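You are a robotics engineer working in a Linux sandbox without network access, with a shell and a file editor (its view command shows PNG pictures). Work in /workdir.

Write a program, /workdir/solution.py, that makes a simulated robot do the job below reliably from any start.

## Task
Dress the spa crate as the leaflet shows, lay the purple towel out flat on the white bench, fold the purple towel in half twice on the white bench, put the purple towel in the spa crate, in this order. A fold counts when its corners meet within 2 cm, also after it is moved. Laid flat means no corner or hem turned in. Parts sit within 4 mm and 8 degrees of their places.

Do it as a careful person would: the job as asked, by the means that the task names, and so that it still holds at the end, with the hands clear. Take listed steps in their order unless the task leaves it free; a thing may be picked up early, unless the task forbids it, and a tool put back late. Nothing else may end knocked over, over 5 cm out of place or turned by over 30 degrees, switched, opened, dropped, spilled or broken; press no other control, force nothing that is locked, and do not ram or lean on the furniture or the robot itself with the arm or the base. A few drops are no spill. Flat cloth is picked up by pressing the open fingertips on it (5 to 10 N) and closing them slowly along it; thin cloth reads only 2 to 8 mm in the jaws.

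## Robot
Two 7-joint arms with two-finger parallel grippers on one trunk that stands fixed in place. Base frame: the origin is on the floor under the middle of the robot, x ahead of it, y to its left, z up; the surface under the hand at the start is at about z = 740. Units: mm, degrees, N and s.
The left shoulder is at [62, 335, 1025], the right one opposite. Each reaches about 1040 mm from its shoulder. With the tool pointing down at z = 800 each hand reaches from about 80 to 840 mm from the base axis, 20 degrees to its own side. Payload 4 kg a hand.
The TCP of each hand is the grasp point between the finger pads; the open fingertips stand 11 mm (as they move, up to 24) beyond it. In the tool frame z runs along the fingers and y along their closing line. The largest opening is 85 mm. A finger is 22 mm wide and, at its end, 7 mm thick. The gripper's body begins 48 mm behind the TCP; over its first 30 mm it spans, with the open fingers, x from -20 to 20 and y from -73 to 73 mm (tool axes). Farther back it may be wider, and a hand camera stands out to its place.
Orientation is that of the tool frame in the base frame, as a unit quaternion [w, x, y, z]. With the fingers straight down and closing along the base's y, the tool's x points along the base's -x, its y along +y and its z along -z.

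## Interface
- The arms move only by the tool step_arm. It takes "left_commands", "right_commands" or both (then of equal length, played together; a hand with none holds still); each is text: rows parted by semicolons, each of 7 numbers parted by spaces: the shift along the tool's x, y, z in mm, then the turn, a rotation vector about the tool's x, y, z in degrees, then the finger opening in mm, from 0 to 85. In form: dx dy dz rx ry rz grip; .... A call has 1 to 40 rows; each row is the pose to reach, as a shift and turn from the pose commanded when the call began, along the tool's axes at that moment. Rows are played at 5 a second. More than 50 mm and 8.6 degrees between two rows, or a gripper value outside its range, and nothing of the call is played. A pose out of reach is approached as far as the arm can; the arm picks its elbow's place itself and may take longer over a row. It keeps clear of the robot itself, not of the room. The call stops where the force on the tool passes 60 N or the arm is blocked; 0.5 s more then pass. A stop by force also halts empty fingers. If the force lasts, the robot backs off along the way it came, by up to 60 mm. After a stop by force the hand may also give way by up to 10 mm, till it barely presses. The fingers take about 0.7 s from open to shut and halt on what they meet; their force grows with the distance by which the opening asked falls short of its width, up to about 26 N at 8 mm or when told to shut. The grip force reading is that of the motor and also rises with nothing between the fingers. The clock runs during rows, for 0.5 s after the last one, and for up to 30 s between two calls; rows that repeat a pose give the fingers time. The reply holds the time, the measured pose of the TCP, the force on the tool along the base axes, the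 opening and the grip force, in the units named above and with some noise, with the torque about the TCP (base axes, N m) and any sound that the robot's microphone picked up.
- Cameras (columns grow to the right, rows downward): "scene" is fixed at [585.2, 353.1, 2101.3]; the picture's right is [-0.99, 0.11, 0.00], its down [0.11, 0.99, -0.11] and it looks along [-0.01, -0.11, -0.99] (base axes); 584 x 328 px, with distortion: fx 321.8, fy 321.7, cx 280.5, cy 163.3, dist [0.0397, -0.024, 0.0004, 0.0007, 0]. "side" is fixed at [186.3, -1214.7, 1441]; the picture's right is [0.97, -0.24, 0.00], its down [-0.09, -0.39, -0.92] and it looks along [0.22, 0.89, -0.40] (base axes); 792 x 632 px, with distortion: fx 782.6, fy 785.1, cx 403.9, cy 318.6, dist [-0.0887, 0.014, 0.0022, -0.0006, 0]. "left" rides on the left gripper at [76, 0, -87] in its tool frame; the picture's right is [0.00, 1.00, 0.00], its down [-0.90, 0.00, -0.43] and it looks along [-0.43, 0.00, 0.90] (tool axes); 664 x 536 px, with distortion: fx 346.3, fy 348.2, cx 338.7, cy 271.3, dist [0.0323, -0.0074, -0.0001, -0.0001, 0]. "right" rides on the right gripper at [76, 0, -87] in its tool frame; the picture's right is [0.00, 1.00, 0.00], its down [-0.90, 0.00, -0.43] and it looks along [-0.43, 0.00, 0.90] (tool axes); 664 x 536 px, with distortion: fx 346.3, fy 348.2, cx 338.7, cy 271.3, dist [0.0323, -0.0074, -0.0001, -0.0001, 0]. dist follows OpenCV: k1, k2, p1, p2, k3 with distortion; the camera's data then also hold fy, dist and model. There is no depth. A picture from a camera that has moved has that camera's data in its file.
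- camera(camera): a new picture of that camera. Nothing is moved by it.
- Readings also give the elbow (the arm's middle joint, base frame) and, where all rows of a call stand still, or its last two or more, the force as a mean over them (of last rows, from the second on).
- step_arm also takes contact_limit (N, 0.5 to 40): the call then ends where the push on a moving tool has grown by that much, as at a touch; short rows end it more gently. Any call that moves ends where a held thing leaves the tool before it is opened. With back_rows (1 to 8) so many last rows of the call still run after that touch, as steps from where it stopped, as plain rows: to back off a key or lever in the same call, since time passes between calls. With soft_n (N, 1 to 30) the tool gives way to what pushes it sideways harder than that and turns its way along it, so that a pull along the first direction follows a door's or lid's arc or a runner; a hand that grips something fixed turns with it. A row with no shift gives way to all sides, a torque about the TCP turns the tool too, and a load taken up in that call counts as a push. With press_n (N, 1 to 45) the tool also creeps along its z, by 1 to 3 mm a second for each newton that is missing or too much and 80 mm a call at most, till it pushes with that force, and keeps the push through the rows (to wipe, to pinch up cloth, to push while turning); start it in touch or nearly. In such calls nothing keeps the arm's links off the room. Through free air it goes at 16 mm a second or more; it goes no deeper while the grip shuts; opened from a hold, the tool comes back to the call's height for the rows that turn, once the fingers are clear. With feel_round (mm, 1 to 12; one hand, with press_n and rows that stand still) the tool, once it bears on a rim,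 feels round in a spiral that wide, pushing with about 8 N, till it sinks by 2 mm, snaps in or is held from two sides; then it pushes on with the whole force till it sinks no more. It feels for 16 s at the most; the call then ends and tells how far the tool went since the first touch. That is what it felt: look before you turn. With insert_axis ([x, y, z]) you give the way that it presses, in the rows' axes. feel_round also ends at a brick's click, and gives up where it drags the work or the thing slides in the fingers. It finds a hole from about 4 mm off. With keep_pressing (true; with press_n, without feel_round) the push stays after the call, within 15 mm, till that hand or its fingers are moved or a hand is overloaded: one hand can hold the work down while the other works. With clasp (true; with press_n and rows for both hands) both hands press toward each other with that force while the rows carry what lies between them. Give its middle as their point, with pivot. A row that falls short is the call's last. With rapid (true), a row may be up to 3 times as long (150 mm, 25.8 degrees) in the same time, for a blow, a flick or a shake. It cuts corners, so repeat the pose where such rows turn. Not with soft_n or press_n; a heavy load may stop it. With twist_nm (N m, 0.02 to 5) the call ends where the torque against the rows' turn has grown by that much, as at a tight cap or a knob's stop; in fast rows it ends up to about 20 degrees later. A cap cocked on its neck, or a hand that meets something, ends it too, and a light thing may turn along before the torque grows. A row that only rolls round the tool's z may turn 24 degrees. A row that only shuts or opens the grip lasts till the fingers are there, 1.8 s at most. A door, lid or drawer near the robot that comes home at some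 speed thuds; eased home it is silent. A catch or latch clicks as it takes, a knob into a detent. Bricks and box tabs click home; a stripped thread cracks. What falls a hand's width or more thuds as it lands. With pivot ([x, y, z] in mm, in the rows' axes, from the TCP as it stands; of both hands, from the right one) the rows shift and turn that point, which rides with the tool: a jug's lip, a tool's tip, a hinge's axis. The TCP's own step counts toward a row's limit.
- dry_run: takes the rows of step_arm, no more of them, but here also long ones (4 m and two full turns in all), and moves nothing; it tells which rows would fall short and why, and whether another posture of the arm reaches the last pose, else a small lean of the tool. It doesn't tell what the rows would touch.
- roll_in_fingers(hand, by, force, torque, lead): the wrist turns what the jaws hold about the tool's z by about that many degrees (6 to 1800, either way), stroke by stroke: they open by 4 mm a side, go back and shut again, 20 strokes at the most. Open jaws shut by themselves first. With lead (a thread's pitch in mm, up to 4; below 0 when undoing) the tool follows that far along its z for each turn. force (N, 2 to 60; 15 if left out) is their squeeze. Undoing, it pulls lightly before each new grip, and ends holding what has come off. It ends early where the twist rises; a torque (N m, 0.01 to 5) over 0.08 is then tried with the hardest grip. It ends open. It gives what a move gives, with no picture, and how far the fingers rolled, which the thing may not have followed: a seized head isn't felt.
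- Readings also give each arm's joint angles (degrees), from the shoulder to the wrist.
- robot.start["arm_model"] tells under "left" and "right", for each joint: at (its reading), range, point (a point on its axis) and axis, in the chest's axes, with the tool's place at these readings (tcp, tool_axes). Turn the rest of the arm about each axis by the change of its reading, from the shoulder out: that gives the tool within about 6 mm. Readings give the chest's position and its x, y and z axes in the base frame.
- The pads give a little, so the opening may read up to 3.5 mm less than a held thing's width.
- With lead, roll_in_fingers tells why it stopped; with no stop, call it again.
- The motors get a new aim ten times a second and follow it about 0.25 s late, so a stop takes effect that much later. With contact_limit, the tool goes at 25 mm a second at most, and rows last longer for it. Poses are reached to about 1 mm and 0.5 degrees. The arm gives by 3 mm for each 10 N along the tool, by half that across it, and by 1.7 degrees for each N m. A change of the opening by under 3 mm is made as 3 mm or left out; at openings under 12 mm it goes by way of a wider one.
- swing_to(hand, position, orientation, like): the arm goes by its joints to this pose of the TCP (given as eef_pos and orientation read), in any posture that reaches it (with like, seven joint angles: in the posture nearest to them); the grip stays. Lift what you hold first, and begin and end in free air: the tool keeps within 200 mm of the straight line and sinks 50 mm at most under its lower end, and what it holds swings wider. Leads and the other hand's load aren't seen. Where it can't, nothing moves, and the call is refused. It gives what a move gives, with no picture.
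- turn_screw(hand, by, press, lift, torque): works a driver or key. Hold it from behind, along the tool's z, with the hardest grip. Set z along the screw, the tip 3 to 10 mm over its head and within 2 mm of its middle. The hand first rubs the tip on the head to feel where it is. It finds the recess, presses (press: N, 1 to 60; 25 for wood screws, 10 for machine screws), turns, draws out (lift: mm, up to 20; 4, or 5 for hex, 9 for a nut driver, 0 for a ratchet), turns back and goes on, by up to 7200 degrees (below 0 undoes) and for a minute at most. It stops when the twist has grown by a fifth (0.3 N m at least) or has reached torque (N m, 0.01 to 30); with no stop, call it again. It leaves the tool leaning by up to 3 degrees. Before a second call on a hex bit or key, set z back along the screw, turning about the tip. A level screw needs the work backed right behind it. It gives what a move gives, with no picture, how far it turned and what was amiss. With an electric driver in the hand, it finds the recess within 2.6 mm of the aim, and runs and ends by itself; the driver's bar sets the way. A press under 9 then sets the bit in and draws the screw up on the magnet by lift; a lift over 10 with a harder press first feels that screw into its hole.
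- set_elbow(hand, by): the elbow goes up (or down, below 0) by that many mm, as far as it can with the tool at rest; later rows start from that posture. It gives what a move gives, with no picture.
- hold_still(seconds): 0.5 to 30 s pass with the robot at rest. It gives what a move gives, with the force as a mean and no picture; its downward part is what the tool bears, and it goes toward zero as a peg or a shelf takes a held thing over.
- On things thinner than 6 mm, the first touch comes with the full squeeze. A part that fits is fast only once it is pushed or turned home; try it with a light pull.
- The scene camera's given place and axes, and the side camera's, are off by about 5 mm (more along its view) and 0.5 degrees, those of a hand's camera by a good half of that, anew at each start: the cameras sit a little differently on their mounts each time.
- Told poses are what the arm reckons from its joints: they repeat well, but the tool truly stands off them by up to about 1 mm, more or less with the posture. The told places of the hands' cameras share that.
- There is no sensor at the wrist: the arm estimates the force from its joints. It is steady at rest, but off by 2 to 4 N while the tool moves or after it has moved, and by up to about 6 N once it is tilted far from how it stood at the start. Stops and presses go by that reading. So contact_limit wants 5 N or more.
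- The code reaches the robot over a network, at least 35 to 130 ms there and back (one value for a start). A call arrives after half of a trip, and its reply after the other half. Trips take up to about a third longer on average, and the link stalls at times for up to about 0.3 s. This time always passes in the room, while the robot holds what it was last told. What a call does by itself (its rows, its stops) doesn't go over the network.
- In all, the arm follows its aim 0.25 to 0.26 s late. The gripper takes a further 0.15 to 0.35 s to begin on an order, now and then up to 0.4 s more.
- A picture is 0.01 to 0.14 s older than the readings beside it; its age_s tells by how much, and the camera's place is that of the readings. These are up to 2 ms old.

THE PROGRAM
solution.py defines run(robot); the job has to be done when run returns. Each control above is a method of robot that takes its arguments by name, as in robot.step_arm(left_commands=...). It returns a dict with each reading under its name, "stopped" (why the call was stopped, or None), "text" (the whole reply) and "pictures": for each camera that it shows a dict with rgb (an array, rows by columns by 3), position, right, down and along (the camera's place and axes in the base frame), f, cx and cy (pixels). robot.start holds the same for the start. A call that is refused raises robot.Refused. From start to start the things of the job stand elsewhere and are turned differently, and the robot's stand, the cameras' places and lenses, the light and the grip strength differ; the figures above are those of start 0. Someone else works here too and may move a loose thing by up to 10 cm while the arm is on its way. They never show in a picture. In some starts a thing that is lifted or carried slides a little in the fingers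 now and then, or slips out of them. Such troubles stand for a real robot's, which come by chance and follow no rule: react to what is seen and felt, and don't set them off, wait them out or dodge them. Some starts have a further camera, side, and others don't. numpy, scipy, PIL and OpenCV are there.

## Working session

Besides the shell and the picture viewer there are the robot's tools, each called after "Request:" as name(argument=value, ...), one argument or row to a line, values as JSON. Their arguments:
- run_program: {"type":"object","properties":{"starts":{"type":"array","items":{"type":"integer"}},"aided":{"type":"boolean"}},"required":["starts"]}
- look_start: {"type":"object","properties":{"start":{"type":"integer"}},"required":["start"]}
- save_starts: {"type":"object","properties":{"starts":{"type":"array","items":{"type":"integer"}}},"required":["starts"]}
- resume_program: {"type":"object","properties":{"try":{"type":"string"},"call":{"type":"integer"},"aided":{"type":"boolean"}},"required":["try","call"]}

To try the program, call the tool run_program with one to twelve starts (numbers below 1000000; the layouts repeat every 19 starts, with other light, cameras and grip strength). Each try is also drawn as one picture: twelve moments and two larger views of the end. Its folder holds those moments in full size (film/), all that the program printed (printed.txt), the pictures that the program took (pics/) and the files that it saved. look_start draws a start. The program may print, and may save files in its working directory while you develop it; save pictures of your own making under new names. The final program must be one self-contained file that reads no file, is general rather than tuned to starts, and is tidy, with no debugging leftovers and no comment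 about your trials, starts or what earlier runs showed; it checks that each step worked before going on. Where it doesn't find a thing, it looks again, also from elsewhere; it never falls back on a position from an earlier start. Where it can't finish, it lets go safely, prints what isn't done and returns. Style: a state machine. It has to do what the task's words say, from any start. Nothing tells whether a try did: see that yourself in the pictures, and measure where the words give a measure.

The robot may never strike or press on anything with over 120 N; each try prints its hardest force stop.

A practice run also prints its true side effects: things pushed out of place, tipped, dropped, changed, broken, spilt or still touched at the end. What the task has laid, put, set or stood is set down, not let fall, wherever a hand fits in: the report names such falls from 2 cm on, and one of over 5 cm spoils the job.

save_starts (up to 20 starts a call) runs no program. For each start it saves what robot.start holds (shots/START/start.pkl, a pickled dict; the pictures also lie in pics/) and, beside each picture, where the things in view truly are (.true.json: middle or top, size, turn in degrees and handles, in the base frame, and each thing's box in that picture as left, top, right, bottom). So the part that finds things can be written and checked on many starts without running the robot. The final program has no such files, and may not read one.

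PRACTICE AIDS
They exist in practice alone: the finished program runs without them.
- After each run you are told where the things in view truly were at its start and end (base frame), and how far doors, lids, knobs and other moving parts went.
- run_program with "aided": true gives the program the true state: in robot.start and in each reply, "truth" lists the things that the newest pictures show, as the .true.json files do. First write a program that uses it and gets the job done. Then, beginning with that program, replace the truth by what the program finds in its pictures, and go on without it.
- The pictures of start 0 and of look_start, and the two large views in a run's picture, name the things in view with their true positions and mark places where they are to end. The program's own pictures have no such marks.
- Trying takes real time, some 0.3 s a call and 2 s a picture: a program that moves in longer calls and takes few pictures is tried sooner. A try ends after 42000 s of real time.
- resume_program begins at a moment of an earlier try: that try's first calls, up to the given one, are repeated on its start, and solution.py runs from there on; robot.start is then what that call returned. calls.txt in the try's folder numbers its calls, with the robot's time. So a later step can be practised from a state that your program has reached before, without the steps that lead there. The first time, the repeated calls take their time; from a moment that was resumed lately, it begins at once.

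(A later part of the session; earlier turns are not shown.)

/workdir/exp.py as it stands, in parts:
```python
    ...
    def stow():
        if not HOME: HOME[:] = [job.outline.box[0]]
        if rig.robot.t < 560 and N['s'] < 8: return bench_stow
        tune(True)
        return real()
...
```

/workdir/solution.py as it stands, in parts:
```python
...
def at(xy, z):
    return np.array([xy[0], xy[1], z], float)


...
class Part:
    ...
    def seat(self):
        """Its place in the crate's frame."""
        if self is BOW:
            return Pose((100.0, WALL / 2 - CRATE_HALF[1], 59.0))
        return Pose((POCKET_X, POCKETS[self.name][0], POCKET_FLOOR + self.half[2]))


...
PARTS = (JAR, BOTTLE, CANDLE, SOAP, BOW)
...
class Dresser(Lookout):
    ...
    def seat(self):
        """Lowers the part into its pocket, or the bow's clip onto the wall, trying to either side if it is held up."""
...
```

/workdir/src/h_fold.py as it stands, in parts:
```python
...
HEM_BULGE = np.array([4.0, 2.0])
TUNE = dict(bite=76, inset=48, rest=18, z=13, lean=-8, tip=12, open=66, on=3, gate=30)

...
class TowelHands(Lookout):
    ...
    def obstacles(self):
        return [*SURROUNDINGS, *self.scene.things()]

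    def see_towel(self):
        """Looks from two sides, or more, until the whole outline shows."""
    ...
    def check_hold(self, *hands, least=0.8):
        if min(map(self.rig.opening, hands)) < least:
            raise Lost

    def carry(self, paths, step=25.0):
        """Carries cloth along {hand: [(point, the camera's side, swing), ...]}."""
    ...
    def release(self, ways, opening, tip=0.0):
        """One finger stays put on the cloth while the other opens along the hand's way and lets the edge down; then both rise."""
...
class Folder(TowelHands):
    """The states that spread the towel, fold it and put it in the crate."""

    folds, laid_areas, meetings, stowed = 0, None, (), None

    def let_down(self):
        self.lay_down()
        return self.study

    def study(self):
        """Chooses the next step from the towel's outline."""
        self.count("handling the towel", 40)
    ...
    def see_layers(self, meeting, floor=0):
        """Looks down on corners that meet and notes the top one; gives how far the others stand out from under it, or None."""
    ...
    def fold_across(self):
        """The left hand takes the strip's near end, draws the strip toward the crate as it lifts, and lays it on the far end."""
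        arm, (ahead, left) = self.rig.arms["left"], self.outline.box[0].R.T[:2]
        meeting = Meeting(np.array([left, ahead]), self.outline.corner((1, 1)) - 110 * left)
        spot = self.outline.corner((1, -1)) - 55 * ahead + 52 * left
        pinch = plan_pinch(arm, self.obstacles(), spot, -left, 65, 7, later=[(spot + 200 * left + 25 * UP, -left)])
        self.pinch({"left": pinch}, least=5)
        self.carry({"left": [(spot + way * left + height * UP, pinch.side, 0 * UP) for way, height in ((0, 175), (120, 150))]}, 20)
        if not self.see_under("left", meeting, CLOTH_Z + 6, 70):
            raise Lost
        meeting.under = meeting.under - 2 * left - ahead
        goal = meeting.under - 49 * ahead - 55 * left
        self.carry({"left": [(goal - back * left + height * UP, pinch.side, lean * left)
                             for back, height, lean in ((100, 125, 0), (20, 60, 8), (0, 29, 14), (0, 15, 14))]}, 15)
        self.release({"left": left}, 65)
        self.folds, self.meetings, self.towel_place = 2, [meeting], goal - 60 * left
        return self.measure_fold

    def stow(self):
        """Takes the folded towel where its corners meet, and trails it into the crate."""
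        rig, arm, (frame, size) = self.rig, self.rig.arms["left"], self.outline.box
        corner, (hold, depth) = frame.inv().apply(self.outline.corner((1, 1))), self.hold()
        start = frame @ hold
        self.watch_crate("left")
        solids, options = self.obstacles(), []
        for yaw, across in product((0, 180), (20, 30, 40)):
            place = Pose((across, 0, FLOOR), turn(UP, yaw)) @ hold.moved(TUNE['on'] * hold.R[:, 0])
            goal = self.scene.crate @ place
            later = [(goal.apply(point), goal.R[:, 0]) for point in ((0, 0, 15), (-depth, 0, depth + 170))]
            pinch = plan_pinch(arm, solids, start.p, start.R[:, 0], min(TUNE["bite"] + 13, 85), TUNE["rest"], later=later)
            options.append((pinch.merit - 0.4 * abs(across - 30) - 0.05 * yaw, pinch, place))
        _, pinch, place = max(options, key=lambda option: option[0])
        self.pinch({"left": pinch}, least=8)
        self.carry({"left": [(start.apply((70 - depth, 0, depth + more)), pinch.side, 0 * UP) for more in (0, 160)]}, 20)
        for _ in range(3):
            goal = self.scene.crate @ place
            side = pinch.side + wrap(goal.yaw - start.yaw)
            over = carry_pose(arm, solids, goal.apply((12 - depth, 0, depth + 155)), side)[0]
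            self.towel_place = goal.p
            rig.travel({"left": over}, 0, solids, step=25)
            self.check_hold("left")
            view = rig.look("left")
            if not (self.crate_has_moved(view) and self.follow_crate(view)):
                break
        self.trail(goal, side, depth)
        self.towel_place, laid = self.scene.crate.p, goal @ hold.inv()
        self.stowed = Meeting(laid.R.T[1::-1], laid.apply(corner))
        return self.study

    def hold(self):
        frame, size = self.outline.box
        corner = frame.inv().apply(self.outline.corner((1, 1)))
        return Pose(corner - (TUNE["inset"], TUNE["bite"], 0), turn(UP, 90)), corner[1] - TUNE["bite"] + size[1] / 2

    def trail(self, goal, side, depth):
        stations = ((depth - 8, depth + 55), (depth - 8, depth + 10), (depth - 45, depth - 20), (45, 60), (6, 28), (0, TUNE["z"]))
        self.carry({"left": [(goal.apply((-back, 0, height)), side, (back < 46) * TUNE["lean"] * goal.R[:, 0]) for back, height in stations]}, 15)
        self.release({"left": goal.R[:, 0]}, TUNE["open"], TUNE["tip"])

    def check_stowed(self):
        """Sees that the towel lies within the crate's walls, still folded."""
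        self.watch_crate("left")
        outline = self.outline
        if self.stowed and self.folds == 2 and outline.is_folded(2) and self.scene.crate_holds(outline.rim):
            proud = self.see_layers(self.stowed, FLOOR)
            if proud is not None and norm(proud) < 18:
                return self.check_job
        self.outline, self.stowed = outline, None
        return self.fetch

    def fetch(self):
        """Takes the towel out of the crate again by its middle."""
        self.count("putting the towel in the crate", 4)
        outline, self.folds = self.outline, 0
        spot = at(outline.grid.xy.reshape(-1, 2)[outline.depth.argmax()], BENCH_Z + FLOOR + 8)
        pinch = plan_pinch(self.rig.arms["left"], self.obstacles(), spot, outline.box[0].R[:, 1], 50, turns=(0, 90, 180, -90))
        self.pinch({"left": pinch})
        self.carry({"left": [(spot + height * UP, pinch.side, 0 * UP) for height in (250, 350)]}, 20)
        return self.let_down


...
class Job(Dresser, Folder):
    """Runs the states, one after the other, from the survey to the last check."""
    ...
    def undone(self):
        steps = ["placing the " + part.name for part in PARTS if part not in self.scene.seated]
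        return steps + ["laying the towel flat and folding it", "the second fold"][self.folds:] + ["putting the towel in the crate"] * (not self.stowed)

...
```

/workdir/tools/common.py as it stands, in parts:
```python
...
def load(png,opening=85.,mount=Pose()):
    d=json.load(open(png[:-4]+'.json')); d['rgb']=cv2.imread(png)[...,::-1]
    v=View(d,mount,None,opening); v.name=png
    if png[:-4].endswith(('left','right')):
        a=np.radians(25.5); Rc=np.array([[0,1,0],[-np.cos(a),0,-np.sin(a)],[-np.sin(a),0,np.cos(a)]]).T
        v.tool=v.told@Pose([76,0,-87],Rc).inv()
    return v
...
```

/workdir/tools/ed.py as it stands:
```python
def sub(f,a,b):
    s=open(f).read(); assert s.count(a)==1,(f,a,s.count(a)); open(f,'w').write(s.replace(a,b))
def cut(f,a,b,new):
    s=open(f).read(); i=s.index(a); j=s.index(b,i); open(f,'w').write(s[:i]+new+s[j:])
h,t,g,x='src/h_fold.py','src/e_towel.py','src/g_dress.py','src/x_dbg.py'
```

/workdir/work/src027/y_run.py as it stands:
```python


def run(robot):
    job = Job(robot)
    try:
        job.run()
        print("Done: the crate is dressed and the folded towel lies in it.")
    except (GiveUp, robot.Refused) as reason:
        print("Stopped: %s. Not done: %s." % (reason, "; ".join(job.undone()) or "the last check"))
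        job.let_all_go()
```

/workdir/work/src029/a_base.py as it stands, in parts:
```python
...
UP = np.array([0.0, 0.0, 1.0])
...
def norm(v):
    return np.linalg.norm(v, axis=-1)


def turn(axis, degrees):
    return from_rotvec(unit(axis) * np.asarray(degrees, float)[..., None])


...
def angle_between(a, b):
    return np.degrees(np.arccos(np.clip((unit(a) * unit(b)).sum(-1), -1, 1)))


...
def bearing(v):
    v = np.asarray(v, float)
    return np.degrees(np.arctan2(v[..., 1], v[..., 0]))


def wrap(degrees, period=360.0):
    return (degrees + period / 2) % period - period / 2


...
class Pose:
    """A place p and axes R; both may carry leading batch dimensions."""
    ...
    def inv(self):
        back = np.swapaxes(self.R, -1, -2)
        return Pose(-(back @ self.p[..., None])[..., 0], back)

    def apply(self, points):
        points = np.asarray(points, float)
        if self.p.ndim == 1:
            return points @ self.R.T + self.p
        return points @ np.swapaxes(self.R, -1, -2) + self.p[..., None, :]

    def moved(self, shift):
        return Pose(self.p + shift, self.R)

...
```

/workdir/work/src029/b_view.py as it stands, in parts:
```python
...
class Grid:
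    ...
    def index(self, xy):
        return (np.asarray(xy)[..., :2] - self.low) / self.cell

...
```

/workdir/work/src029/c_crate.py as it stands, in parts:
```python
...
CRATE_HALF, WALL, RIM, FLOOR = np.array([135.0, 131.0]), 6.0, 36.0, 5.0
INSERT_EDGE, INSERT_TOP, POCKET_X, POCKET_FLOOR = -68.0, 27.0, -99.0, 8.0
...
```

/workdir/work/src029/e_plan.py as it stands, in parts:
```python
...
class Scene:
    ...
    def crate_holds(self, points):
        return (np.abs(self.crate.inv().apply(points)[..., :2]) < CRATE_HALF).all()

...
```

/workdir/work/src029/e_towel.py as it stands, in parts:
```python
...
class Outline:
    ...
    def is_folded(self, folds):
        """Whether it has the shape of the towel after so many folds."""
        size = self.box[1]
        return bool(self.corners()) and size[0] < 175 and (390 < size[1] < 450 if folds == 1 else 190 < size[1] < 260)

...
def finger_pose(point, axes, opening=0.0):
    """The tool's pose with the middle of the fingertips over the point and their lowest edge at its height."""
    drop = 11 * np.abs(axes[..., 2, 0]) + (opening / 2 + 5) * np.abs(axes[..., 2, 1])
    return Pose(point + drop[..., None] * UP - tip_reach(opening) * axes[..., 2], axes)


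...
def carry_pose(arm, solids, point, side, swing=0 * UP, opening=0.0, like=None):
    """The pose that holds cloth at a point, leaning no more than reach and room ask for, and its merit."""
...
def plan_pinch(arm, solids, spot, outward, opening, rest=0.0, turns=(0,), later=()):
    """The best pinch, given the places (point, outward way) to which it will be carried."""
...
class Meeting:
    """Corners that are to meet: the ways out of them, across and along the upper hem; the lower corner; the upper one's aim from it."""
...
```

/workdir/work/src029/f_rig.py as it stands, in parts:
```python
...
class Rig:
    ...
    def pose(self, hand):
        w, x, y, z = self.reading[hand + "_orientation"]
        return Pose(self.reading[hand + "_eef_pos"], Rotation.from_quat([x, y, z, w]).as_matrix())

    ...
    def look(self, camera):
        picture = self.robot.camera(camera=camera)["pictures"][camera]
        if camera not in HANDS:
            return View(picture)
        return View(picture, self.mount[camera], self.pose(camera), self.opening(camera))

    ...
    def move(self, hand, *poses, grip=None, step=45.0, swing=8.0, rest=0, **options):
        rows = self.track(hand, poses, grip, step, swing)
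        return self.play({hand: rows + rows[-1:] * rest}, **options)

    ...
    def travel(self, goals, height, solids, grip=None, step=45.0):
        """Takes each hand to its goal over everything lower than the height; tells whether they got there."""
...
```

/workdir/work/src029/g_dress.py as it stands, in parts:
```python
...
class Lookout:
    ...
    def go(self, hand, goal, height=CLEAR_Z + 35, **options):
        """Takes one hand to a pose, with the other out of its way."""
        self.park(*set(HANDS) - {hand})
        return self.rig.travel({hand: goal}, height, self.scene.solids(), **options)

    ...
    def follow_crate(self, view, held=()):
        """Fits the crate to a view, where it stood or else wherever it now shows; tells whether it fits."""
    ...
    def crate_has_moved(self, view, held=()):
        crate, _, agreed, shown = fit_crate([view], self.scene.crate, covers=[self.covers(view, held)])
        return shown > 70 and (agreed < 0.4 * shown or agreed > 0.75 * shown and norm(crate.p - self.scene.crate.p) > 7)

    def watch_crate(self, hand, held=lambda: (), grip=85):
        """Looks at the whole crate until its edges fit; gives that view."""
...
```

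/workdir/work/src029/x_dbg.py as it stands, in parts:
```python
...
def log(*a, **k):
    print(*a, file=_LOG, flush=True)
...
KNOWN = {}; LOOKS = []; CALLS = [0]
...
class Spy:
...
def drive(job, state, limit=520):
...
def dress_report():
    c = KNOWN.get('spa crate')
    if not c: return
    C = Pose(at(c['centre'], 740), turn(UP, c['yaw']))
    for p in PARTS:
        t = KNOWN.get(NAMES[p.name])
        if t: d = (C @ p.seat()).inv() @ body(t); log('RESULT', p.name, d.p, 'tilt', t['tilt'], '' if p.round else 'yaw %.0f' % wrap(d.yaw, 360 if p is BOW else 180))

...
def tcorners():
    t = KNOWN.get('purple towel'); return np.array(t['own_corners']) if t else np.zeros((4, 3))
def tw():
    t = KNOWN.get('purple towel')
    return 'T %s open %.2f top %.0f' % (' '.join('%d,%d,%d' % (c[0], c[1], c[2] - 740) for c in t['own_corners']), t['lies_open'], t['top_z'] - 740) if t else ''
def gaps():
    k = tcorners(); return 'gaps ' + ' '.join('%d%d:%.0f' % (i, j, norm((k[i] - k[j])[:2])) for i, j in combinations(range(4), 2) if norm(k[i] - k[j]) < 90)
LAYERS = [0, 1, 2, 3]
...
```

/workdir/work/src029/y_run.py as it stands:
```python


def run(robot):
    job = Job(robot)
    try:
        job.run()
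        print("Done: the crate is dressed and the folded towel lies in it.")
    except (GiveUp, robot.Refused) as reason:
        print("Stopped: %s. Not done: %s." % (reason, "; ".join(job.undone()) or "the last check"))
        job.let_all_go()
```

View /workdir/work/a.png

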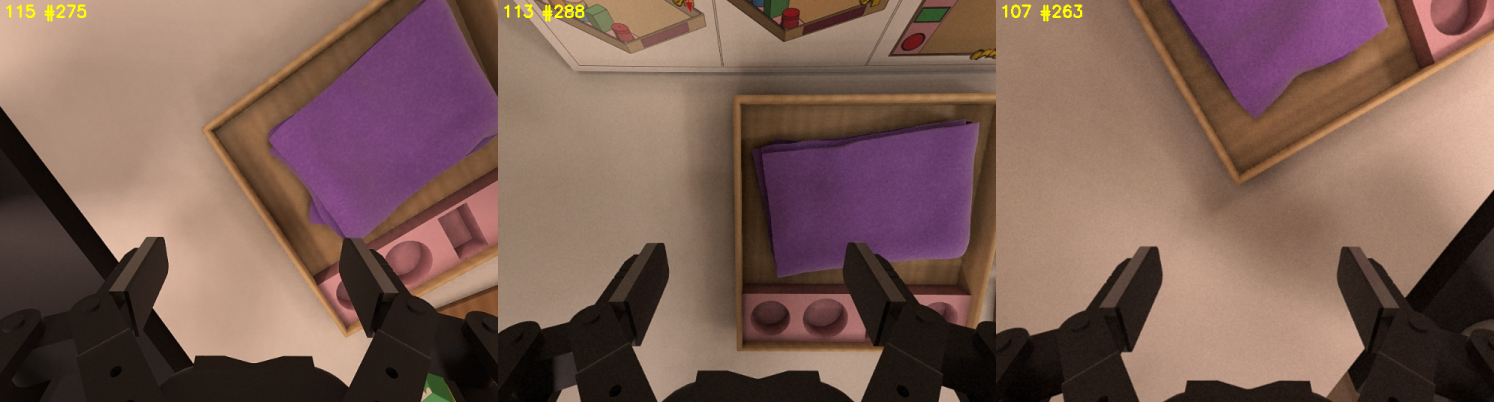

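```bash
cd /workdir && python - <<'E'
exec(open('tools/ed.py').read())
sub(h,'TUNE = dict(bite=76, inset=48, rest=18, z=13, lean=-8, tip=12, open=66, on=3, gate=30)','''NOOKS = {0: np.array([*(CRATE_HALF - WALL), 0]), 180: np.array([INSERT_EDGE, WALL - CRATE_HALF[1], 0])}
TUNE = dict(gate=30, opening=0, press=15, back=58)''')
sub(h,'- 49 * ahead - 55 * left','- 49 * ahead - 58 * left')
cut(h,'    def stow(self):','    def check_stowed(self):','''    def stow(self):
        """Takes the folded towel where its corners meet, and trails it into the crate with that end toward a nook."""
        rig, arm, (frame, size) = self.rig, self.rig.arms["left"], self.outline.box
        corner, hold = frame.inv().apply(self.outline.corner((1, 1))), Pose((-50, -64, 0), turn(UP, 90))
        start, depth = frame @ hold.moved(corner), corner[1] + hold.p[1] + size[1] / 2
        self.watch_crate("left")
        solids, options = self.obstacles(), []
        for yaw, gap in product(NOOKS, (16, 26, 36)):
            place = Pose(NOOKS[yaw] + FLOOR * UP, turn(UP, yaw)) @ Pose((-gap, -16, 0), turn(UP, -7)) @ hold
            goal = self.scene.crate @ place
            later = [(goal.apply(point), goal.R[:, 0]) for point in ((0, 0, 15), (-depth, 0, depth + 170))]
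            pinch = plan_pinch(arm, solids, start.p, start.R[:, 0], 77, 18, later=later)
            options.append((pinch.merit - 0.4 * gap - 0.15 * yaw, pinch, place, yaw))
        _, pinch, place, yaw = max(options, key=lambda option: option[0])
        self.pinch({"left": pinch}, least=10)
        self.carry({"left": [(start.apply((70 - depth, 0, depth + more)), pinch.side, 0 * UP) for more in (0, 160)]}, 20)
        for _ in range(3):
            goal = self.scene.crate @ place
            side = pinch.side + wrap(goal.yaw - start.yaw)
            over = carry_pose(arm, solids, goal.apply((12 - depth, 0, depth + 155)), side)[0]
            self.towel_place = goal.p
            rig.travel({"left": over}, 0, solids, step=25)
            self.check_hold("left")
            view = rig.look("left")
            if not (self.crate_has_moved(view) and self.follow_crate(view)):
                break
        stations = (depth - 12, depth + 55, 0), (depth - 12, depth + 8, 0), (depth - 48, depth - 22, 0), (48, 60, 0), (6, 28, -8), (0, 13, -8)
        self.carry({"left": [(goal.apply((-back, 0, height)), side, lean * goal.R[:, 0]) for back, height, lean in stations]}, 15)
        self.release({"left": goal.R[:, 0]}, 52, 14)
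        self.towel_place, self.nook = self.scene.crate.p, Pose(NOOKS[yaw], turn(UP, yaw))
        return self.square_up

    def see_nook(self):
        """Looks at the towel's corners in the crate's nook; gives that nook, their meeting and how far lower ones stand out."""
        self.watch_crate("left")
        nook = self.scene.crate @ self.nook
        meeting = Meeting(nook.R.T[1::-1], nook.apply((-15, -15, 0)))
        return nook, meeting, self.see_layers(meeting, FLOOR)

    def square_up(self):
        """Slides the towel into the nook, where the walls line its layers up."""
        nook, meeting, proud = self.see_nook()
        if proud is not None:
            self.slide(meeting, nook.apply((8, 8, 0)) - meeting.top)
        return self.check_stowed

    def slide(self, meeting, way):
        rig, opening = self.rig, TUNE["opening"]
        spot = meeting.top - TUNE["back"] * meeting.outs.sum(0) + (FLOOR + TUNE["press"]) * UP
        sides = bearing(meeting.outs.sum(0)) + np.arange(0, 360, 180 if opening else 45)
        options = [carry_pose(rig.arms["left"], self.obstacles(), spot + way, side, opening=opening) for side in sides]
        tool = max(options, key=lambda option: option[1] - 0.03 * angle_between(option[0].R[:, 0], rig.pose("left").R[:, 0]))[0]
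        tool = finger_pose(spot, tool.R, opening)
        self.go("left", tool.moved(70 * UP), grip=opening)
        rig.move("left", tool.moved(20 * UP), step=20)
        rig.move("left", tool, tool.moved(way), step=4, rest=2)
        rig.move("left", *(tool.moved(way + z * UP) for z in (8, 25, 80)), step=25)

''')
sub(h,'folds, laid_areas, meetings, stowed = 0, None, (), None','folds, laid_areas, meetings, nook = 0, None, (), None')
cut(h,'    def check_stowed(self):','    def fetch(self):','''    def check_stowed(self):
        """Sees that the towel lies within the crate's walls, still folded."""
        outline = self.see_towel()
        if self.nook and self.folds == 2 and outline.is_folded(2) and self.scene.crate_holds(outline.rim):
            proud = self.see_nook()[2]
            if proud is not None and norm(proud) < 18:
                return self.check_job
        self.outline, self.nook = outline, None
        return self.fetch

''')
sub(h,'(not self.stowed)','(not self.nook)')
E
sed -n '/    def play/,/    def sweep/p;/    def travel/,$p' src/f_rig.py; sed -n '/^class Outline/,/def is_flat/p' src/e_towel.py; grep -n "def is_folded" -A8 src/e_towel.py; grep -n "def moved" -A3 src/a_base.py; grep -n "^def tool_axes" -A6 src/*.py
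```

```text
    def play(self, rows, **options):
        """Plays {hand: [(pose, opening), ...]}; gives the reason of a stop, or None."""
        count = max(len(track) for track in rows.values())
        origin = {hand: self.pose(hand) for hand in rows}
        for first in range(0, count, 40):
            commands = {}
            for hand, track in rows.items():
                track = (track + track[-1:] * count)[first:min(count, first + 40)]
                back = origin[hand].inv()
                steps = [(back @ pose, grip) for pose, grip in track]
                commands[hand + "_commands"] = "; ".join(
                    " ".join("%.2f" % v for v in (*step.p, *rotvec(step.R), grip)) for step, grip in steps)
                origin[hand], self.grip[hand] = track[-1]
            stopped = self.note(self.robot.step_arm(**commands, **options))
            self.fell_short = "out of reach" in self.reading["text"]
            if stopped or self.fell_short:
                return stopped or "out of reach"
        return None

    def track(self, hand, poses, grip=None, step=45.0, swing=8.0, start=None):
        """Rows that lead through the poses, each of at most `step` mm and `swing` degrees."""
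        grip = self.grip[hand] if grip is None else grip
        rows, last = [], start or self.pose(hand)
        for pose in poses:
            count = int(np.ceil(max(norm(pose.p - last.p) / step, norm(rotvec(last.R.T @ pose.R)) / swing, 1e-6)))
            rows += [(between(last, pose, k / count), grip) for k in range(1, count + 1)]
            last = pose
        return rows

    def move(self, hand, *poses, grip=None, step=45.0, swing=8.0, rest=0, **options):
        rows = self.track(hand, poses, grip, step, swing)
        return self.play({hand: rows + rows[-1:] * rest}, **options)

    def together(self, paths, step=25.0, **options):
        """Leads the hands through {hand: [pose, ...]}, so that they reach their poses at the same times."""
        rows, last = {hand: [] for hand in paths}, {hand: self.pose(hand) for hand in paths}
        for leg in zip(*paths.values()):
            count = max(len(self.track(hand, [pose], step=step, start=last[hand])) for hand, pose in zip(paths, leg))
            for hand, pose in zip(paths, leg):
                rows[hand] += [(between(last[hand], pose, k / count), self.grip[hand]) for k in range(1, count + 1)]
                last[hand] = pose
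        return self.play(rows, **options)

    def shift(self, hand, by, **options):
        return self.move(hand, self.pose(hand).moved(by), **options)

    def set_grip(self, hand, grip, rows=1, **options):
        """Takes the fingers to an opening, evenly over so many rows."""
        here = self.pose(hand)
        widths = np.linspace(min(85.0, self.opening(hand)), grip, rows + 1)[1:]
        return self.play({hand: [(here, max(0.0, width)) for width in widths]}, **options)

    def sweep(self, hand, start, goal, solids):
    def travel(self, goals, height, solids, grip=None, step=45.0):
        """Takes each hand to its goal over everything lower than the height; tells whether they got there."""
        for hand in goals:
            if abs(self.swivel(hand)) > 20 and self.pose(hand).p[2] > BENCH_Z + 90:
                self.note(self.robot.set_elbow(hand=hand, by=200))
        stopped = self.play({hand: self.route(hand, goal, height, solids, grip, step) for hand, goal in goals.items()})
        if self.fell_short:
            for hand, goal in goals.items():
                if not self.is_at(hand, goal):
                    self.move(hand, self.pose(hand).at_height(max(self.pose(hand).p[2], 1020)))
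                    self.swing(hand, PARKS[hand])
                    stopped = self.play({hand: self.route(hand, goal, height, solids, grip, step)})
        return (not stopped or self.fell_short) and all(self.is_at(hand, goal) for hand, goal in goals.items())

    def is_at(self, hand, goal):
        miss = goal.inv() @ self.pose(hand)
        return norm(miss.p) < 6 and norm(rotvec(miss.R)) < 3
class Outline:
    """What all the views agree on of the towel's outline at a height."""

    def __init__(self, views, z=CLOTH_Z):
        self.views, self.area, self.tips, self.whole = views, 0.0, [], False
        coarse = Grid((150, -450), (1000, 820), 5.0)
        mask, _ = self.draw(coarse, views, z)
        if mask.sum() < 20:
            return
        grid = Grid(coarse.xy[mask].min(0) - 20, coarse.xy[mask].max(0) + 20, 1.0)
        mask, seen = self.draw(grid, views, z)
        self.grid, self.depth = grid, ndimage.distance_transform_edt(mask) - ndimage.distance_transform_edt(~mask)
        rim = max(cv2.findContours(mask.astype(np.uint8), cv2.RETR_EXTERNAL, cv2.CHAIN_APPROX_NONE)[0], key=len)[:, 0, ::-1]
        length = np.cumsum(norm(rim - np.roll(rim, 1, 0)))
        marks = np.arange(0.0, length[-1])
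        cut = np.interp(marks, length, ndimage.binary_dilation(~seen, iterations=4)[tuple(rim.T)]) > 0
        rim = grid.place(np.stack([np.interp(marks, length, column) for column in rim.T], -1))
        self.rim = np.column_stack([rim, np.full(len(rim), BENCH_Z)])
        self.area, self.middle, self.whole = float(mask.sum()), at(grid.xy[mask].mean(0), BENCH_Z), cut.mean() < 0.004
        self.seen_rim, self.unseen = self.rim[~cut], self.middle if self.whole else self.rim[cut].mean(0)
        ahead, behind = (np.roll(self.rim, k, 0) - self.rim for k in (-28, 28))
        angle = angle_between(ahead, behind)
        angle[sample(mask, grid.index(self.rim + (ahead + behind) / 4)[:, ::-1]) < 0.5] = 180
        sharpest = (angle < 135) & (angle == ndimage.minimum_filter1d(angle, 45, mode="wrap"))
        sharpest &= ~ndimage.maximum_filter1d(cut, 50, mode="wrap")
        self.tips = [self.tip_at(k) for k in np.flatnonzero(sharpest & ~np.roll(sharpest, 1))]

    @staticmethod
    def draw(grid, views, z):
        shown = np.array([grid.draw(view, ~view.hidden, z) > 0.9 for view in views])
        purple = np.array([grid.draw(view, view.mask("purple"), z) > 0.5 for view in views])
        return largest(ndimage.binary_opening((purple | ~shown).all(0) & shown.any(0))), shown.any(0)

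    def tip_at(self, index):
        middles, arms = [], []
        for side in (1, -1):
            points = self.rim[(index + side * np.arange(7, 40)) % len(self.rim)]
            way = np.linalg.svd(points - points.mean(0))[2][0]
            middles.append(points.mean(0))
            arms.append(way * np.sign(way @ (points[-1] - points[0])))
        along = np.linalg.lstsq(np.array([arms[0], -arms[1]]).T, middles[1] - middles[0], rcond=None)[0][0]
        point = middles[0] + along * arms[0]
        blunt = norm(self.rim - point).min()
        return Tip(point if blunt < 4 else self.rim[index], np.array(arms), blunt)

    def mismatch(self, view, place):
        """The share of the surroundings of a place in which a later view shows otherwise."""
        grid = Grid(place[:2] - 45, place[:2] + 45, 2.0)
        depth = sample(self.depth, self.grid.index(grid.xy)[..., ::-1], -20)
        clear = (grid.draw(view, ~view.hidden, CLOTH_Z) > 0.9) & ((depth > 6) | (depth < -14))
        wrong = (grid.draw(view, view.mask("purple"), CLOTH_Z) > 0.5) != (depth > 0)
        return max(wrong[part].sum() / (part.sum() + 30) for part in (clear & (depth > 0), clear & (depth < 0)))

    def tip_near(self, place, within):
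        tip = min(self.tips, key=lambda tip: norm((tip.place - place)[:2]), default=None)
        return tip if tip and norm((tip.place - place)[:2]) < within else None

    def square_corner(self, near, outs, within):
        """Where the two edges meet that face in the two ways `outs`, also if layers make the corner stepped; or None."""
        local = (self.seen_rim - near) @ np.transpose(outs) if self.area else np.zeros((0, 2))
        local = local[np.abs(local).max(1) < within + 40]
        if len(local) < 40:
            return None
        back = local[local.sum(1).argmax()] - local
        edges = [local[(np.abs(back[:, 1 - k] - 22) < 14) & (back[:, k] < 7), k] for k in (0, 1)]
        if min(map(len, edges)) < 8:
            return None
        shift = np.array([np.percentile(edge, 65) for edge in edges])
        return at(near + shift @ outs, BENCH_Z) if norm(shift) < within else None

    @cached_property
    def box(self):
        """The smallest box round it: its frame, with y along the longer side and x away from the robot, and its size."""
        middle, size, angle = cv2.minAreaRect(self.rim[:, :2].astype(np.float32))
        return Pose(at(middle, BENCH_Z), turn(UP, wrap(angle + 90 * (size[0] > size[1]), 180))), np.sort(size)

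    def corners(self):
        """The tips in the box's corners: near right, near left, far right, far left; None if one is missing."""
        frame, size = self.box
        tips = [self.tip_near(frame.apply(at(np.multiply(way, size) / 2, 0)), 60) for way in product((-1, 1), (-1, 1))]
        return tips if all(tips) else None

    def corner(self, ways):
        """The corner that lies in those ways (-1 or 1 each) along the box's x and y."""
        tip, outs = self.corners()[(ways[0] > 0) * 2 + (ways[1] > 0)], self.box[0].R.T[:2] * np.array(ways)[:, None]
        square = self.square_corner(tip.place, outs, 40)
        return tip.place if square is None else square

    def is_flat(self):
131:    def is_folded(self, folds):
132-        """Whether it has the shape of the towel after so many folds."""
133-        size = self.box[1]
134-        return bool(self.corners()) and size[0] < 175 and (390 < size[1] < 450 if folds == 1 else 190 < size[1] < 260)
135-
136-    def hem_hidden(self, start, end):
137-        """The share of the way between two tips along which no edge can be followed in the pictures."""
138-        way = unit(end - start)
139-        along, across = np.arange(25.0, norm(end - start) - 25, 2.5), np.arange(-44.0, 45)
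85:    def moved(self, shift):
86-        return Pose(self.p + shift, self.R)
87-
88-    def backed(self, mm):
src/a_base.py:107:def tool_axes(side, lean=0.0):
src/a_base.py-108-    """Fingers down, the camera on the side `side` (degrees), the fingertips swung that way by `lean`."""
src/a_base.py-109-    side, lean = np.broadcast_arrays(np.asarray(side, float), np.radians(lean))
src/a_base.py-110-    out, c, s = heading(side), np.cos(lean)[..., None], np.sin(lean)[..., None]
src/a_base.py-111-    x, z = c * out + s * UP, s * out - c * UP
src/a_base.py-112-    return np.stack([x, np.cross(z, x), z], -1)
src/a_base.py-113-
```

```bash
cd /workdir && sed -i 's/Pose((-gap, -16, 0), turn(UP, -7))/Pose((-gap, -20, 0), turn(UP, -7))/' src/h_fold.py && ./build.sh src/y_run.py && cat > work/t9.py <<'E'
exec(open('/workdir/solution.py').read())
import pickle,json,glob,time
class R: pass
for s in range(19):
    r=R(); r.start=pickle.load(open('shots/%d/start.pkl'%s,'rb')); job=Job(r); sc=job.scene
    T={}
    for f in glob.glob('shots/%d/pics/*.true.json'%s):
        d=json.load(open(f)); d=d if isinstance(d,list) else d.get('things',d)
        for t in d: T[t['name']]=t
    c=T['spa crate']; sc.crate=Pose(at(c['centre'],740),turn(UP,c['yaw'])); sc.seated={p:p.seat() for p in PARTS}
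    l=T.get('spa crate leaflet')
    if l: sc.leaflet=Pose(at(l['centre'],740),turn(UP,l['yaw']))
    arm=job.rig.arms['left']; solids=job.obstacles(); hold=Pose((-50,-64,0),turn(UP,90)); start=Pose((585,640,740),turn(UP,0))@hold; depth=152; out=[]
    for yaw,gap in product(NOOKS,(16,36)):
        goal=sc.crate@Pose(NOOKS[yaw]+FLOOR*UP,turn(UP,yaw))@Pose((-gap,-20,0),turn(UP,-7))@hold
        later=[(goal.apply(p),goal.R[:,0]) for p in ((0,0,15),(-depth,0,depth+170))]
        out.append(plan_pinch(arm,solids,start.p,start.R[:,0],77,18,later=later).merit)
    m=[]
    for yaw in NOOKS:
        p=(sc.crate@Pose(NOOKS[yaw],turn(UP,yaw))).apply((-48,-48,20)); m.append(max(carry_pose(arm,solids,p,side)[1] for side in range(0,360,45)))
    print(s,c['centre'][:2],c['yaw'],bool(l),np.round(out),np.round(m))
E
time python work/t9.py
```

```text
Traceback (most recent call last):
  File "/workdir/work/t9.py", line 10, in <module>
    c=T['spa crate']; sc.crate=Pose(at(c['centre'],740),turn(UP,c['yaw'])); sc.seated={p:p.seat() for p in PARTS}
                                       ~^^^^^^^^^^
KeyError: 'centre'

real	0m0.437s
user	0m0.564s
sys	0m0.036s
```

```bash
cd /workdir && python - <<'E'
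import json,glob
f=glob.glob('shots/0/pics/*scene.true.json')[0]; d=json.load(open(f)); d=d if isinstance(d,list) else d.get('things',d)
for t in d:
    if 'crate' in t['name'] or 'towel' in t['name']: print(t)
E
sed -i "s/for t in d: T\[t\['name'\]\]=t/for t in d:\n            if 'centre' in t: T[t['name']]=t/" work/t9.py; time python work/t9.py
```

```text
{'name': 'spa crate', 'centre': [465.0, 143.0, 758.0], 'size': [270.0, 262.0, 36.0], 'yaw': 110.0, 'tilt': 0, 'foot_top_z': [740.0, 776.0], 'box': [260, 101, 344, 187]}
{'name': 'purple towel', 'centre': [573.0, 425.0, 761.0], 'corners': [[703.0, 408.0, 743.0], [512.0, 520.0, 755.0], [469.0, 380.0, 745.0], [685.0, 324.0, 746.0]], 'top_z': 805.0, 'own_corners': [[469.0, 380.0, 745.0], [573.0, 347.0, 745.0], [685.0, 324.0, 746.0], [488.0, 408.0, 794.0]], 'lies_open': 0.28, 'box': [251, 192, 306, 235]}
{'name': 'spa crate', 'top': [455.0, 171.0, 745.0], 'size': [194.0, 248.0], 'yaw': 110.0}
{'name': 'spa crate leaflet', 'centre': [875.0, 261.0, 873.0], 'size': [420.0, 193.0, 265.0], 'yaw': -84.0, 'tilt': 0, 'foot_top_z': [740.0, 1005.0], 'box': [163, 123, 241, 244]}
0 [465.0, 143.0] 110.0 True [-3. -3. -3. -3.] [-1.  0.]
1 [498.0, 94.0] 95.0 False [-3. -3. -3. -3.] [0. 0.]
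2 [526.0, 110.0] -108.0 True [-4. -4. -4. -4.] [0. 0.]
3 [651.0, 79.0] 90.0 False [-5. -5. -3. -3.] [ 0. -1.]
4 [501.0, 67.0] -89.0 False [-3. -3. -3. -4.] [0. 0.]
5 [538.0, 99.0] -170.0 True [-5. -5. -3. -3.] [0. 0.]
6 [567.0, 72.0] 86.0 False [-4. -4. -3. -3.] [0. 0.]
7 [532.0, 115.0] 174.0 True [-8. -9. -3. -3.] [0. 0.]
8 [499.0, 97.0] -168.0 False [-5. -5. -3. -3.] [0. 0.]
9 [583.0, 104.0] -162.0 False [-5. -5. -4. -3.] [0. 0.]
10 [634.0, 65.0] 102.0 False [-5. -5. -3. -3.] [ 0. -1.]
11 [596.0, 105.0] -180.0 True [-8. -8. -3. -3.] [0. 0.]
12 [474.0, 116.0] 59.0 False [-3. -3. -5. -5.] [0. 0.]
13 [438.0, 106.0] 150.0 False [-6. -7. -3. -3.] [-1.  0.]
14 [576.0, 109.0] -113.0 False [-5. -5. -4. -4.] [0. 0.]
15 [540.0, 124.0] 170.0 False [-8. -9. -3. -3.] [0. 0.]
16 [514.0, 129.0] 161.0 False [-7. -7. -3. -3.] [0. 0.]
17 [592.0, 72.0] 89.0 False [-4. -5. -3. -3.] [0. 0.]
18 [646.0, 136.0] 0.0 False [ -4.  -4. -17. -19.] [0. 0.]
real	0m9.233s
user	0m9.327s
sys	0m0.048s
```

```bash
cd /workdir && python - <<'E'
exec(open('tools/ed.py').read())
sub(h,'NOOKS = {0: np.array([*(CRATE_HALF - WALL), 0]), 180: np.array([INSERT_EDGE, WALL - CRATE_HALF[1], 0])}','NOOK = Pose(at(CRATE_HALF - WALL, 0))')
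sub(h,'''        for yaw, gap in product(NOOKS, (16, 26, 36)):
            place = Pose(NOOKS[yaw] + FLOOR * UP, turn(UP, yaw)) @ Pose((-gap, -20, 0), turn(UP, -7)) @ hold
            goal = self.scene.crate @ place
            later = [(goal.apply(point), goal.R[:, 0]) for point in ((0, 0, 15), (-depth, 0, depth + 170))]
            pinch = plan_pinch(arm, solids, start.p, start.R[:, 0], 77, 18, later=later)
            options.append((pinch.merit - 0.4 * gap - 0.15 * yaw, pinch, place, yaw))
        _, pinch, place, yaw = max(options, key=lambda option: option[0])
''','''        goal = self.scene.crate @ place
        later = [(goal.apply(point), goal.R[:, 0]) for point in ((0, 0, 15), (-depth, 0, depth + 170))]
        pinch = plan_pinch(arm, solids, start.p, start.R[:, 0], 77, 18, later=later)
''')
sub(h,'''        solids, options = self.obstacles(), []
        goal''','''        solids, place = self.obstacles(), NOOK @ Pose((-16, -20, FLOOR), turn(UP, -7)) @ hold
        goal''')
sub(h,'self.towel_place, self.nook = self.scene.crate.p, Pose(NOOKS[yaw], turn(UP, yaw))','self.towel_place, self.stowed = self.scene.crate.p, True')
sub(h,'self.scene.crate @ self.nook','self.scene.crate @ NOOK')
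sub(h,'folds, laid_areas, meetings, nook = 0, None, (), None','folds, laid_areas, meetings, stowed = 0, None, (), False')
sub(h,'if self.nook and self.folds','if self.stowed and self.folds')
sub(h,'self.outline, self.nook = outline, None','self.outline, self.stowed = outline, False')
sub(h,'(not self.nook)','(not self.stowed)')
sub(h,'with that end toward a nook','with that end toward its nook')
E
cat > exp.py <<'E'
STARTS = [201, 202, 203, 204, 205, 206, 207, 208, 209, 210, 211, 213]
def run(robot):
    job = Job(Spy(robot)); rig = job.rig; K = STARTS.index(START); T = []
    TUNE.update(opening=(0, 36)[K % 2], press=(13, 18)[K // 2 % 2], back=(48, 62, 80)[K // 4]); log('TUNE', TUNE)
    def nook_log(word):
        c = KNOWN['spa crate']; C = Pose(at(c['centre'], 740), turn(UP, c['yaw'])) @ NOOK; k = C.inv().apply(tcorners()[LAYERS])
        log('  NOOK', word, 'max %.0f' % max(norm((a - b)[:2]) for a in k for b in k), *['%.0f,%.0f,%.0f' % tuple(v) for v in k], 'mid', C.inv().apply(KNOWN['purple towel']['centre']).round(), 'crate', c['centre'][:2], c['yaw'])
    def square_up():
        nook, m, proud = job.see_nook(); nook_log('laid')
        for stage in range(4):
            if proud is None: m.top = at(tcorners()[LAYERS[3]], 740)
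            way = nook.apply((-2, -2, 0)) - m.top if stage == 0 else 10 * m.outs.sum(0)
            job.slide(m, way); m.under = nook.apply((-10, -10, 0))
            proud = job.see_layers(m, FLOOR); nook_log('d=%d' % (10 * stage))
            if stage in (1, 3):
                o = job.see_towel(); log('  CHECK', o.is_folded(2), np.abs(job.scene.crate.inv().apply(o.rim)).max(0).round())
        return job.check_job
    study = job.study
    def limited():
        if not T: T.append(rig.robot.t); dress_report()
        if rig.robot.t - T[0] > 400 and not job.folds: return None
        return study()
    limited.__name__ = 'study'; job.square_up, job.study = square_up, limited
    drive(job, job.survey, 1300); dress_report(); log('END t=%.0f' % job.rig.robot.t, tw(), gaps())
E
./build.sh src/x_dbg.py exp.py; python tools/names.py | grep -v unused; sed -n '/    def stow/,/    def fetch/p' src/h_fold.py; python -c "
print([s%19 for s in [201, 202, 203, 204, 205, 206, 207, 208, 209, 210, 211, 213]])"; grep -n "^def at" -A4 src/a_base.py; grep -n "class Pose" -A10 src/a_base.py
```

```text
    def stow(self):
        """Takes the folded towel where its corners meet, and trails it into the crate with that end toward its nook."""
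        rig, arm, (frame, size) = self.rig, self.rig.arms["left"], self.outline.box
        corner, hold = frame.inv().apply(self.outline.corner((1, 1))), Pose((-50, -64, 0), turn(UP, 90))
        start, depth = frame @ hold.moved(corner), corner[1] + hold.p[1] + size[1] / 2
        self.watch_crate("left")
        solids, place = self.obstacles(), NOOK @ Pose((-16, -20, FLOOR), turn(UP, -7)) @ hold
        goal = self.scene.crate @ place
        later = [(goal.apply(point), goal.R[:, 0]) for point in ((0, 0, 15), (-depth, 0, depth + 170))]
        pinch = plan_pinch(arm, solids, start.p, start.R[:, 0], 77, 18, later=later)
        self.pinch({"left": pinch}, least=10)
        self.carry({"left": [(start.apply((70 - depth, 0, depth + more)), pinch.side, 0 * UP) for more in (0, 160)]}, 20)
        for _ in range(3):
            goal = self.scene.crate @ place
            side = pinch.side + wrap(goal.yaw - start.yaw)
            over = carry_pose(arm, solids, goal.apply((12 - depth, 0, depth + 155)), side)[0]
            self.towel_place = goal.p
            rig.travel({"left": over}, 0, solids, step=25)
            self.check_hold("left")
            view = rig.look("left")
            if not (self.crate_has_moved(view) and self.follow_crate(view)):
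                break
        stations = (depth - 12, depth + 55, 0), (depth - 12, depth + 8, 0), (depth - 48, depth - 22, 0), (48, 60, 0), (6, 28, -8), (0, 13, -8)
        self.carry({"left": [(goal.apply((-back, 0, height)), side, lean * goal.R[:, 0]) for back, height, lean in stations]}, 15)
        self.release({"left": goal.R[:, 0]}, 52, 14)
        self.towel_place, self.stowed = self.scene.crate.p, True
        return self.square_up

    def see_nook(self):
        """Looks at the towel's corners in the crate's nook; gives that nook, their meeting and how far lower ones stand out."""
        self.watch_crate("left")
        nook = self.scene.crate @ NOOK
        meeting = Meeting(nook.R.T[1::-1], nook.apply((-15, -15, 0)))
        return nook, meeting, self.see_layers(meeting, FLOOR)

    def square_up(self):
        """Slides the towel into the nook, where the walls line its layers up."""
        nook, meeting, proud = self.see_nook()
        if proud is not None:
            self.slide(meeting, nook.apply((8, 8, 0)) - meeting.top)
        return self.check_stowed

    def slide(self, meeting, way):
        rig, opening = self.rig, TUNE["opening"]
        spot = meeting.top - TUNE["back"] * meeting.outs.sum(0) + (FLOOR + TUNE["press"]) * UP
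        sides = bearing(meeting.outs.sum(0)) + np.arange(0, 360, 180 if opening else 45)
        options = [carry_pose(rig.arms["left"], self.obstacles(), spot + way, side, opening=opening) for side in sides]
        tool = max(options, key=lambda option: option[1] - 0.03 * angle_between(option[0].R[:, 0], rig.pose("left").R[:, 0]))[0]
        tool = finger_pose(spot, tool.R, opening)
        self.go("left", tool.moved(70 * UP), grip=opening)
        rig.move("left", tool.moved(20 * UP), step=20)
        rig.move("left", tool, tool.moved(way), step=4, rest=2)
        rig.move("left", *(tool.moved(way + z * UP) for z in (8, 25, 80)), step=25)

    def check_stowed(self):
        """Sees that the towel lies within the crate's walls, still folded."""
        outline = self.see_towel()
        if self.stowed and self.folds == 2 and outline.is_folded(2) and self.scene.crate_holds(outline.rim):
            proud = self.see_nook()[2]
            if proud is not None and norm(proud) < 18:
                return self.check_job
        self.outline, self.stowed = outline, False
        return self.fetch

    def fetch(self):
[11, 12, 13, 14, 15, 16, 17, 18, 0, 1, 2, 4]
57:def at(xy, z):
58-    return np.array([xy[0], xy[1], z], float)
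59-
60-
61-class Pose:
61:class Pose:
62-    """A place p and axes R; both may carry leading batch dimensions."""
63-
64-    def __init__(self, p=(0, 0, 0), R=np.eye(3)):
65-        p, R = np.asarray(p, float), np.asarray(R, float)
66-        batch = np.broadcast_shapes(p.shape[:-1], R.shape[:-2])
67-        self.p, self.R = np.broadcast_to(p, batch + (3,)), np.broadcast_to(R, batch + (3, 3))
68-
69-    def __matmul__(self, other):
70-        return Pose(self.p + (self.R @ other.p[..., None])[..., 0], self.R @ other.R)
71-
```

```bash
cd /workdir && sed -i 's/for more in (0, 160)/for more in (0, 175)/; s/depth + 155))/depth + 170))/' src/h_fold.py && sed -i 's/T\[0\] > 400/T[0] > 300/' exp.py && ./build.sh src/x_dbg.py exp.py && python -c "
exec(open('solution.py').read().replace(\"open('log.txt', 'a')\",\"open('/dev/null','a')\")); print('ok')"
```

```text
ok
```

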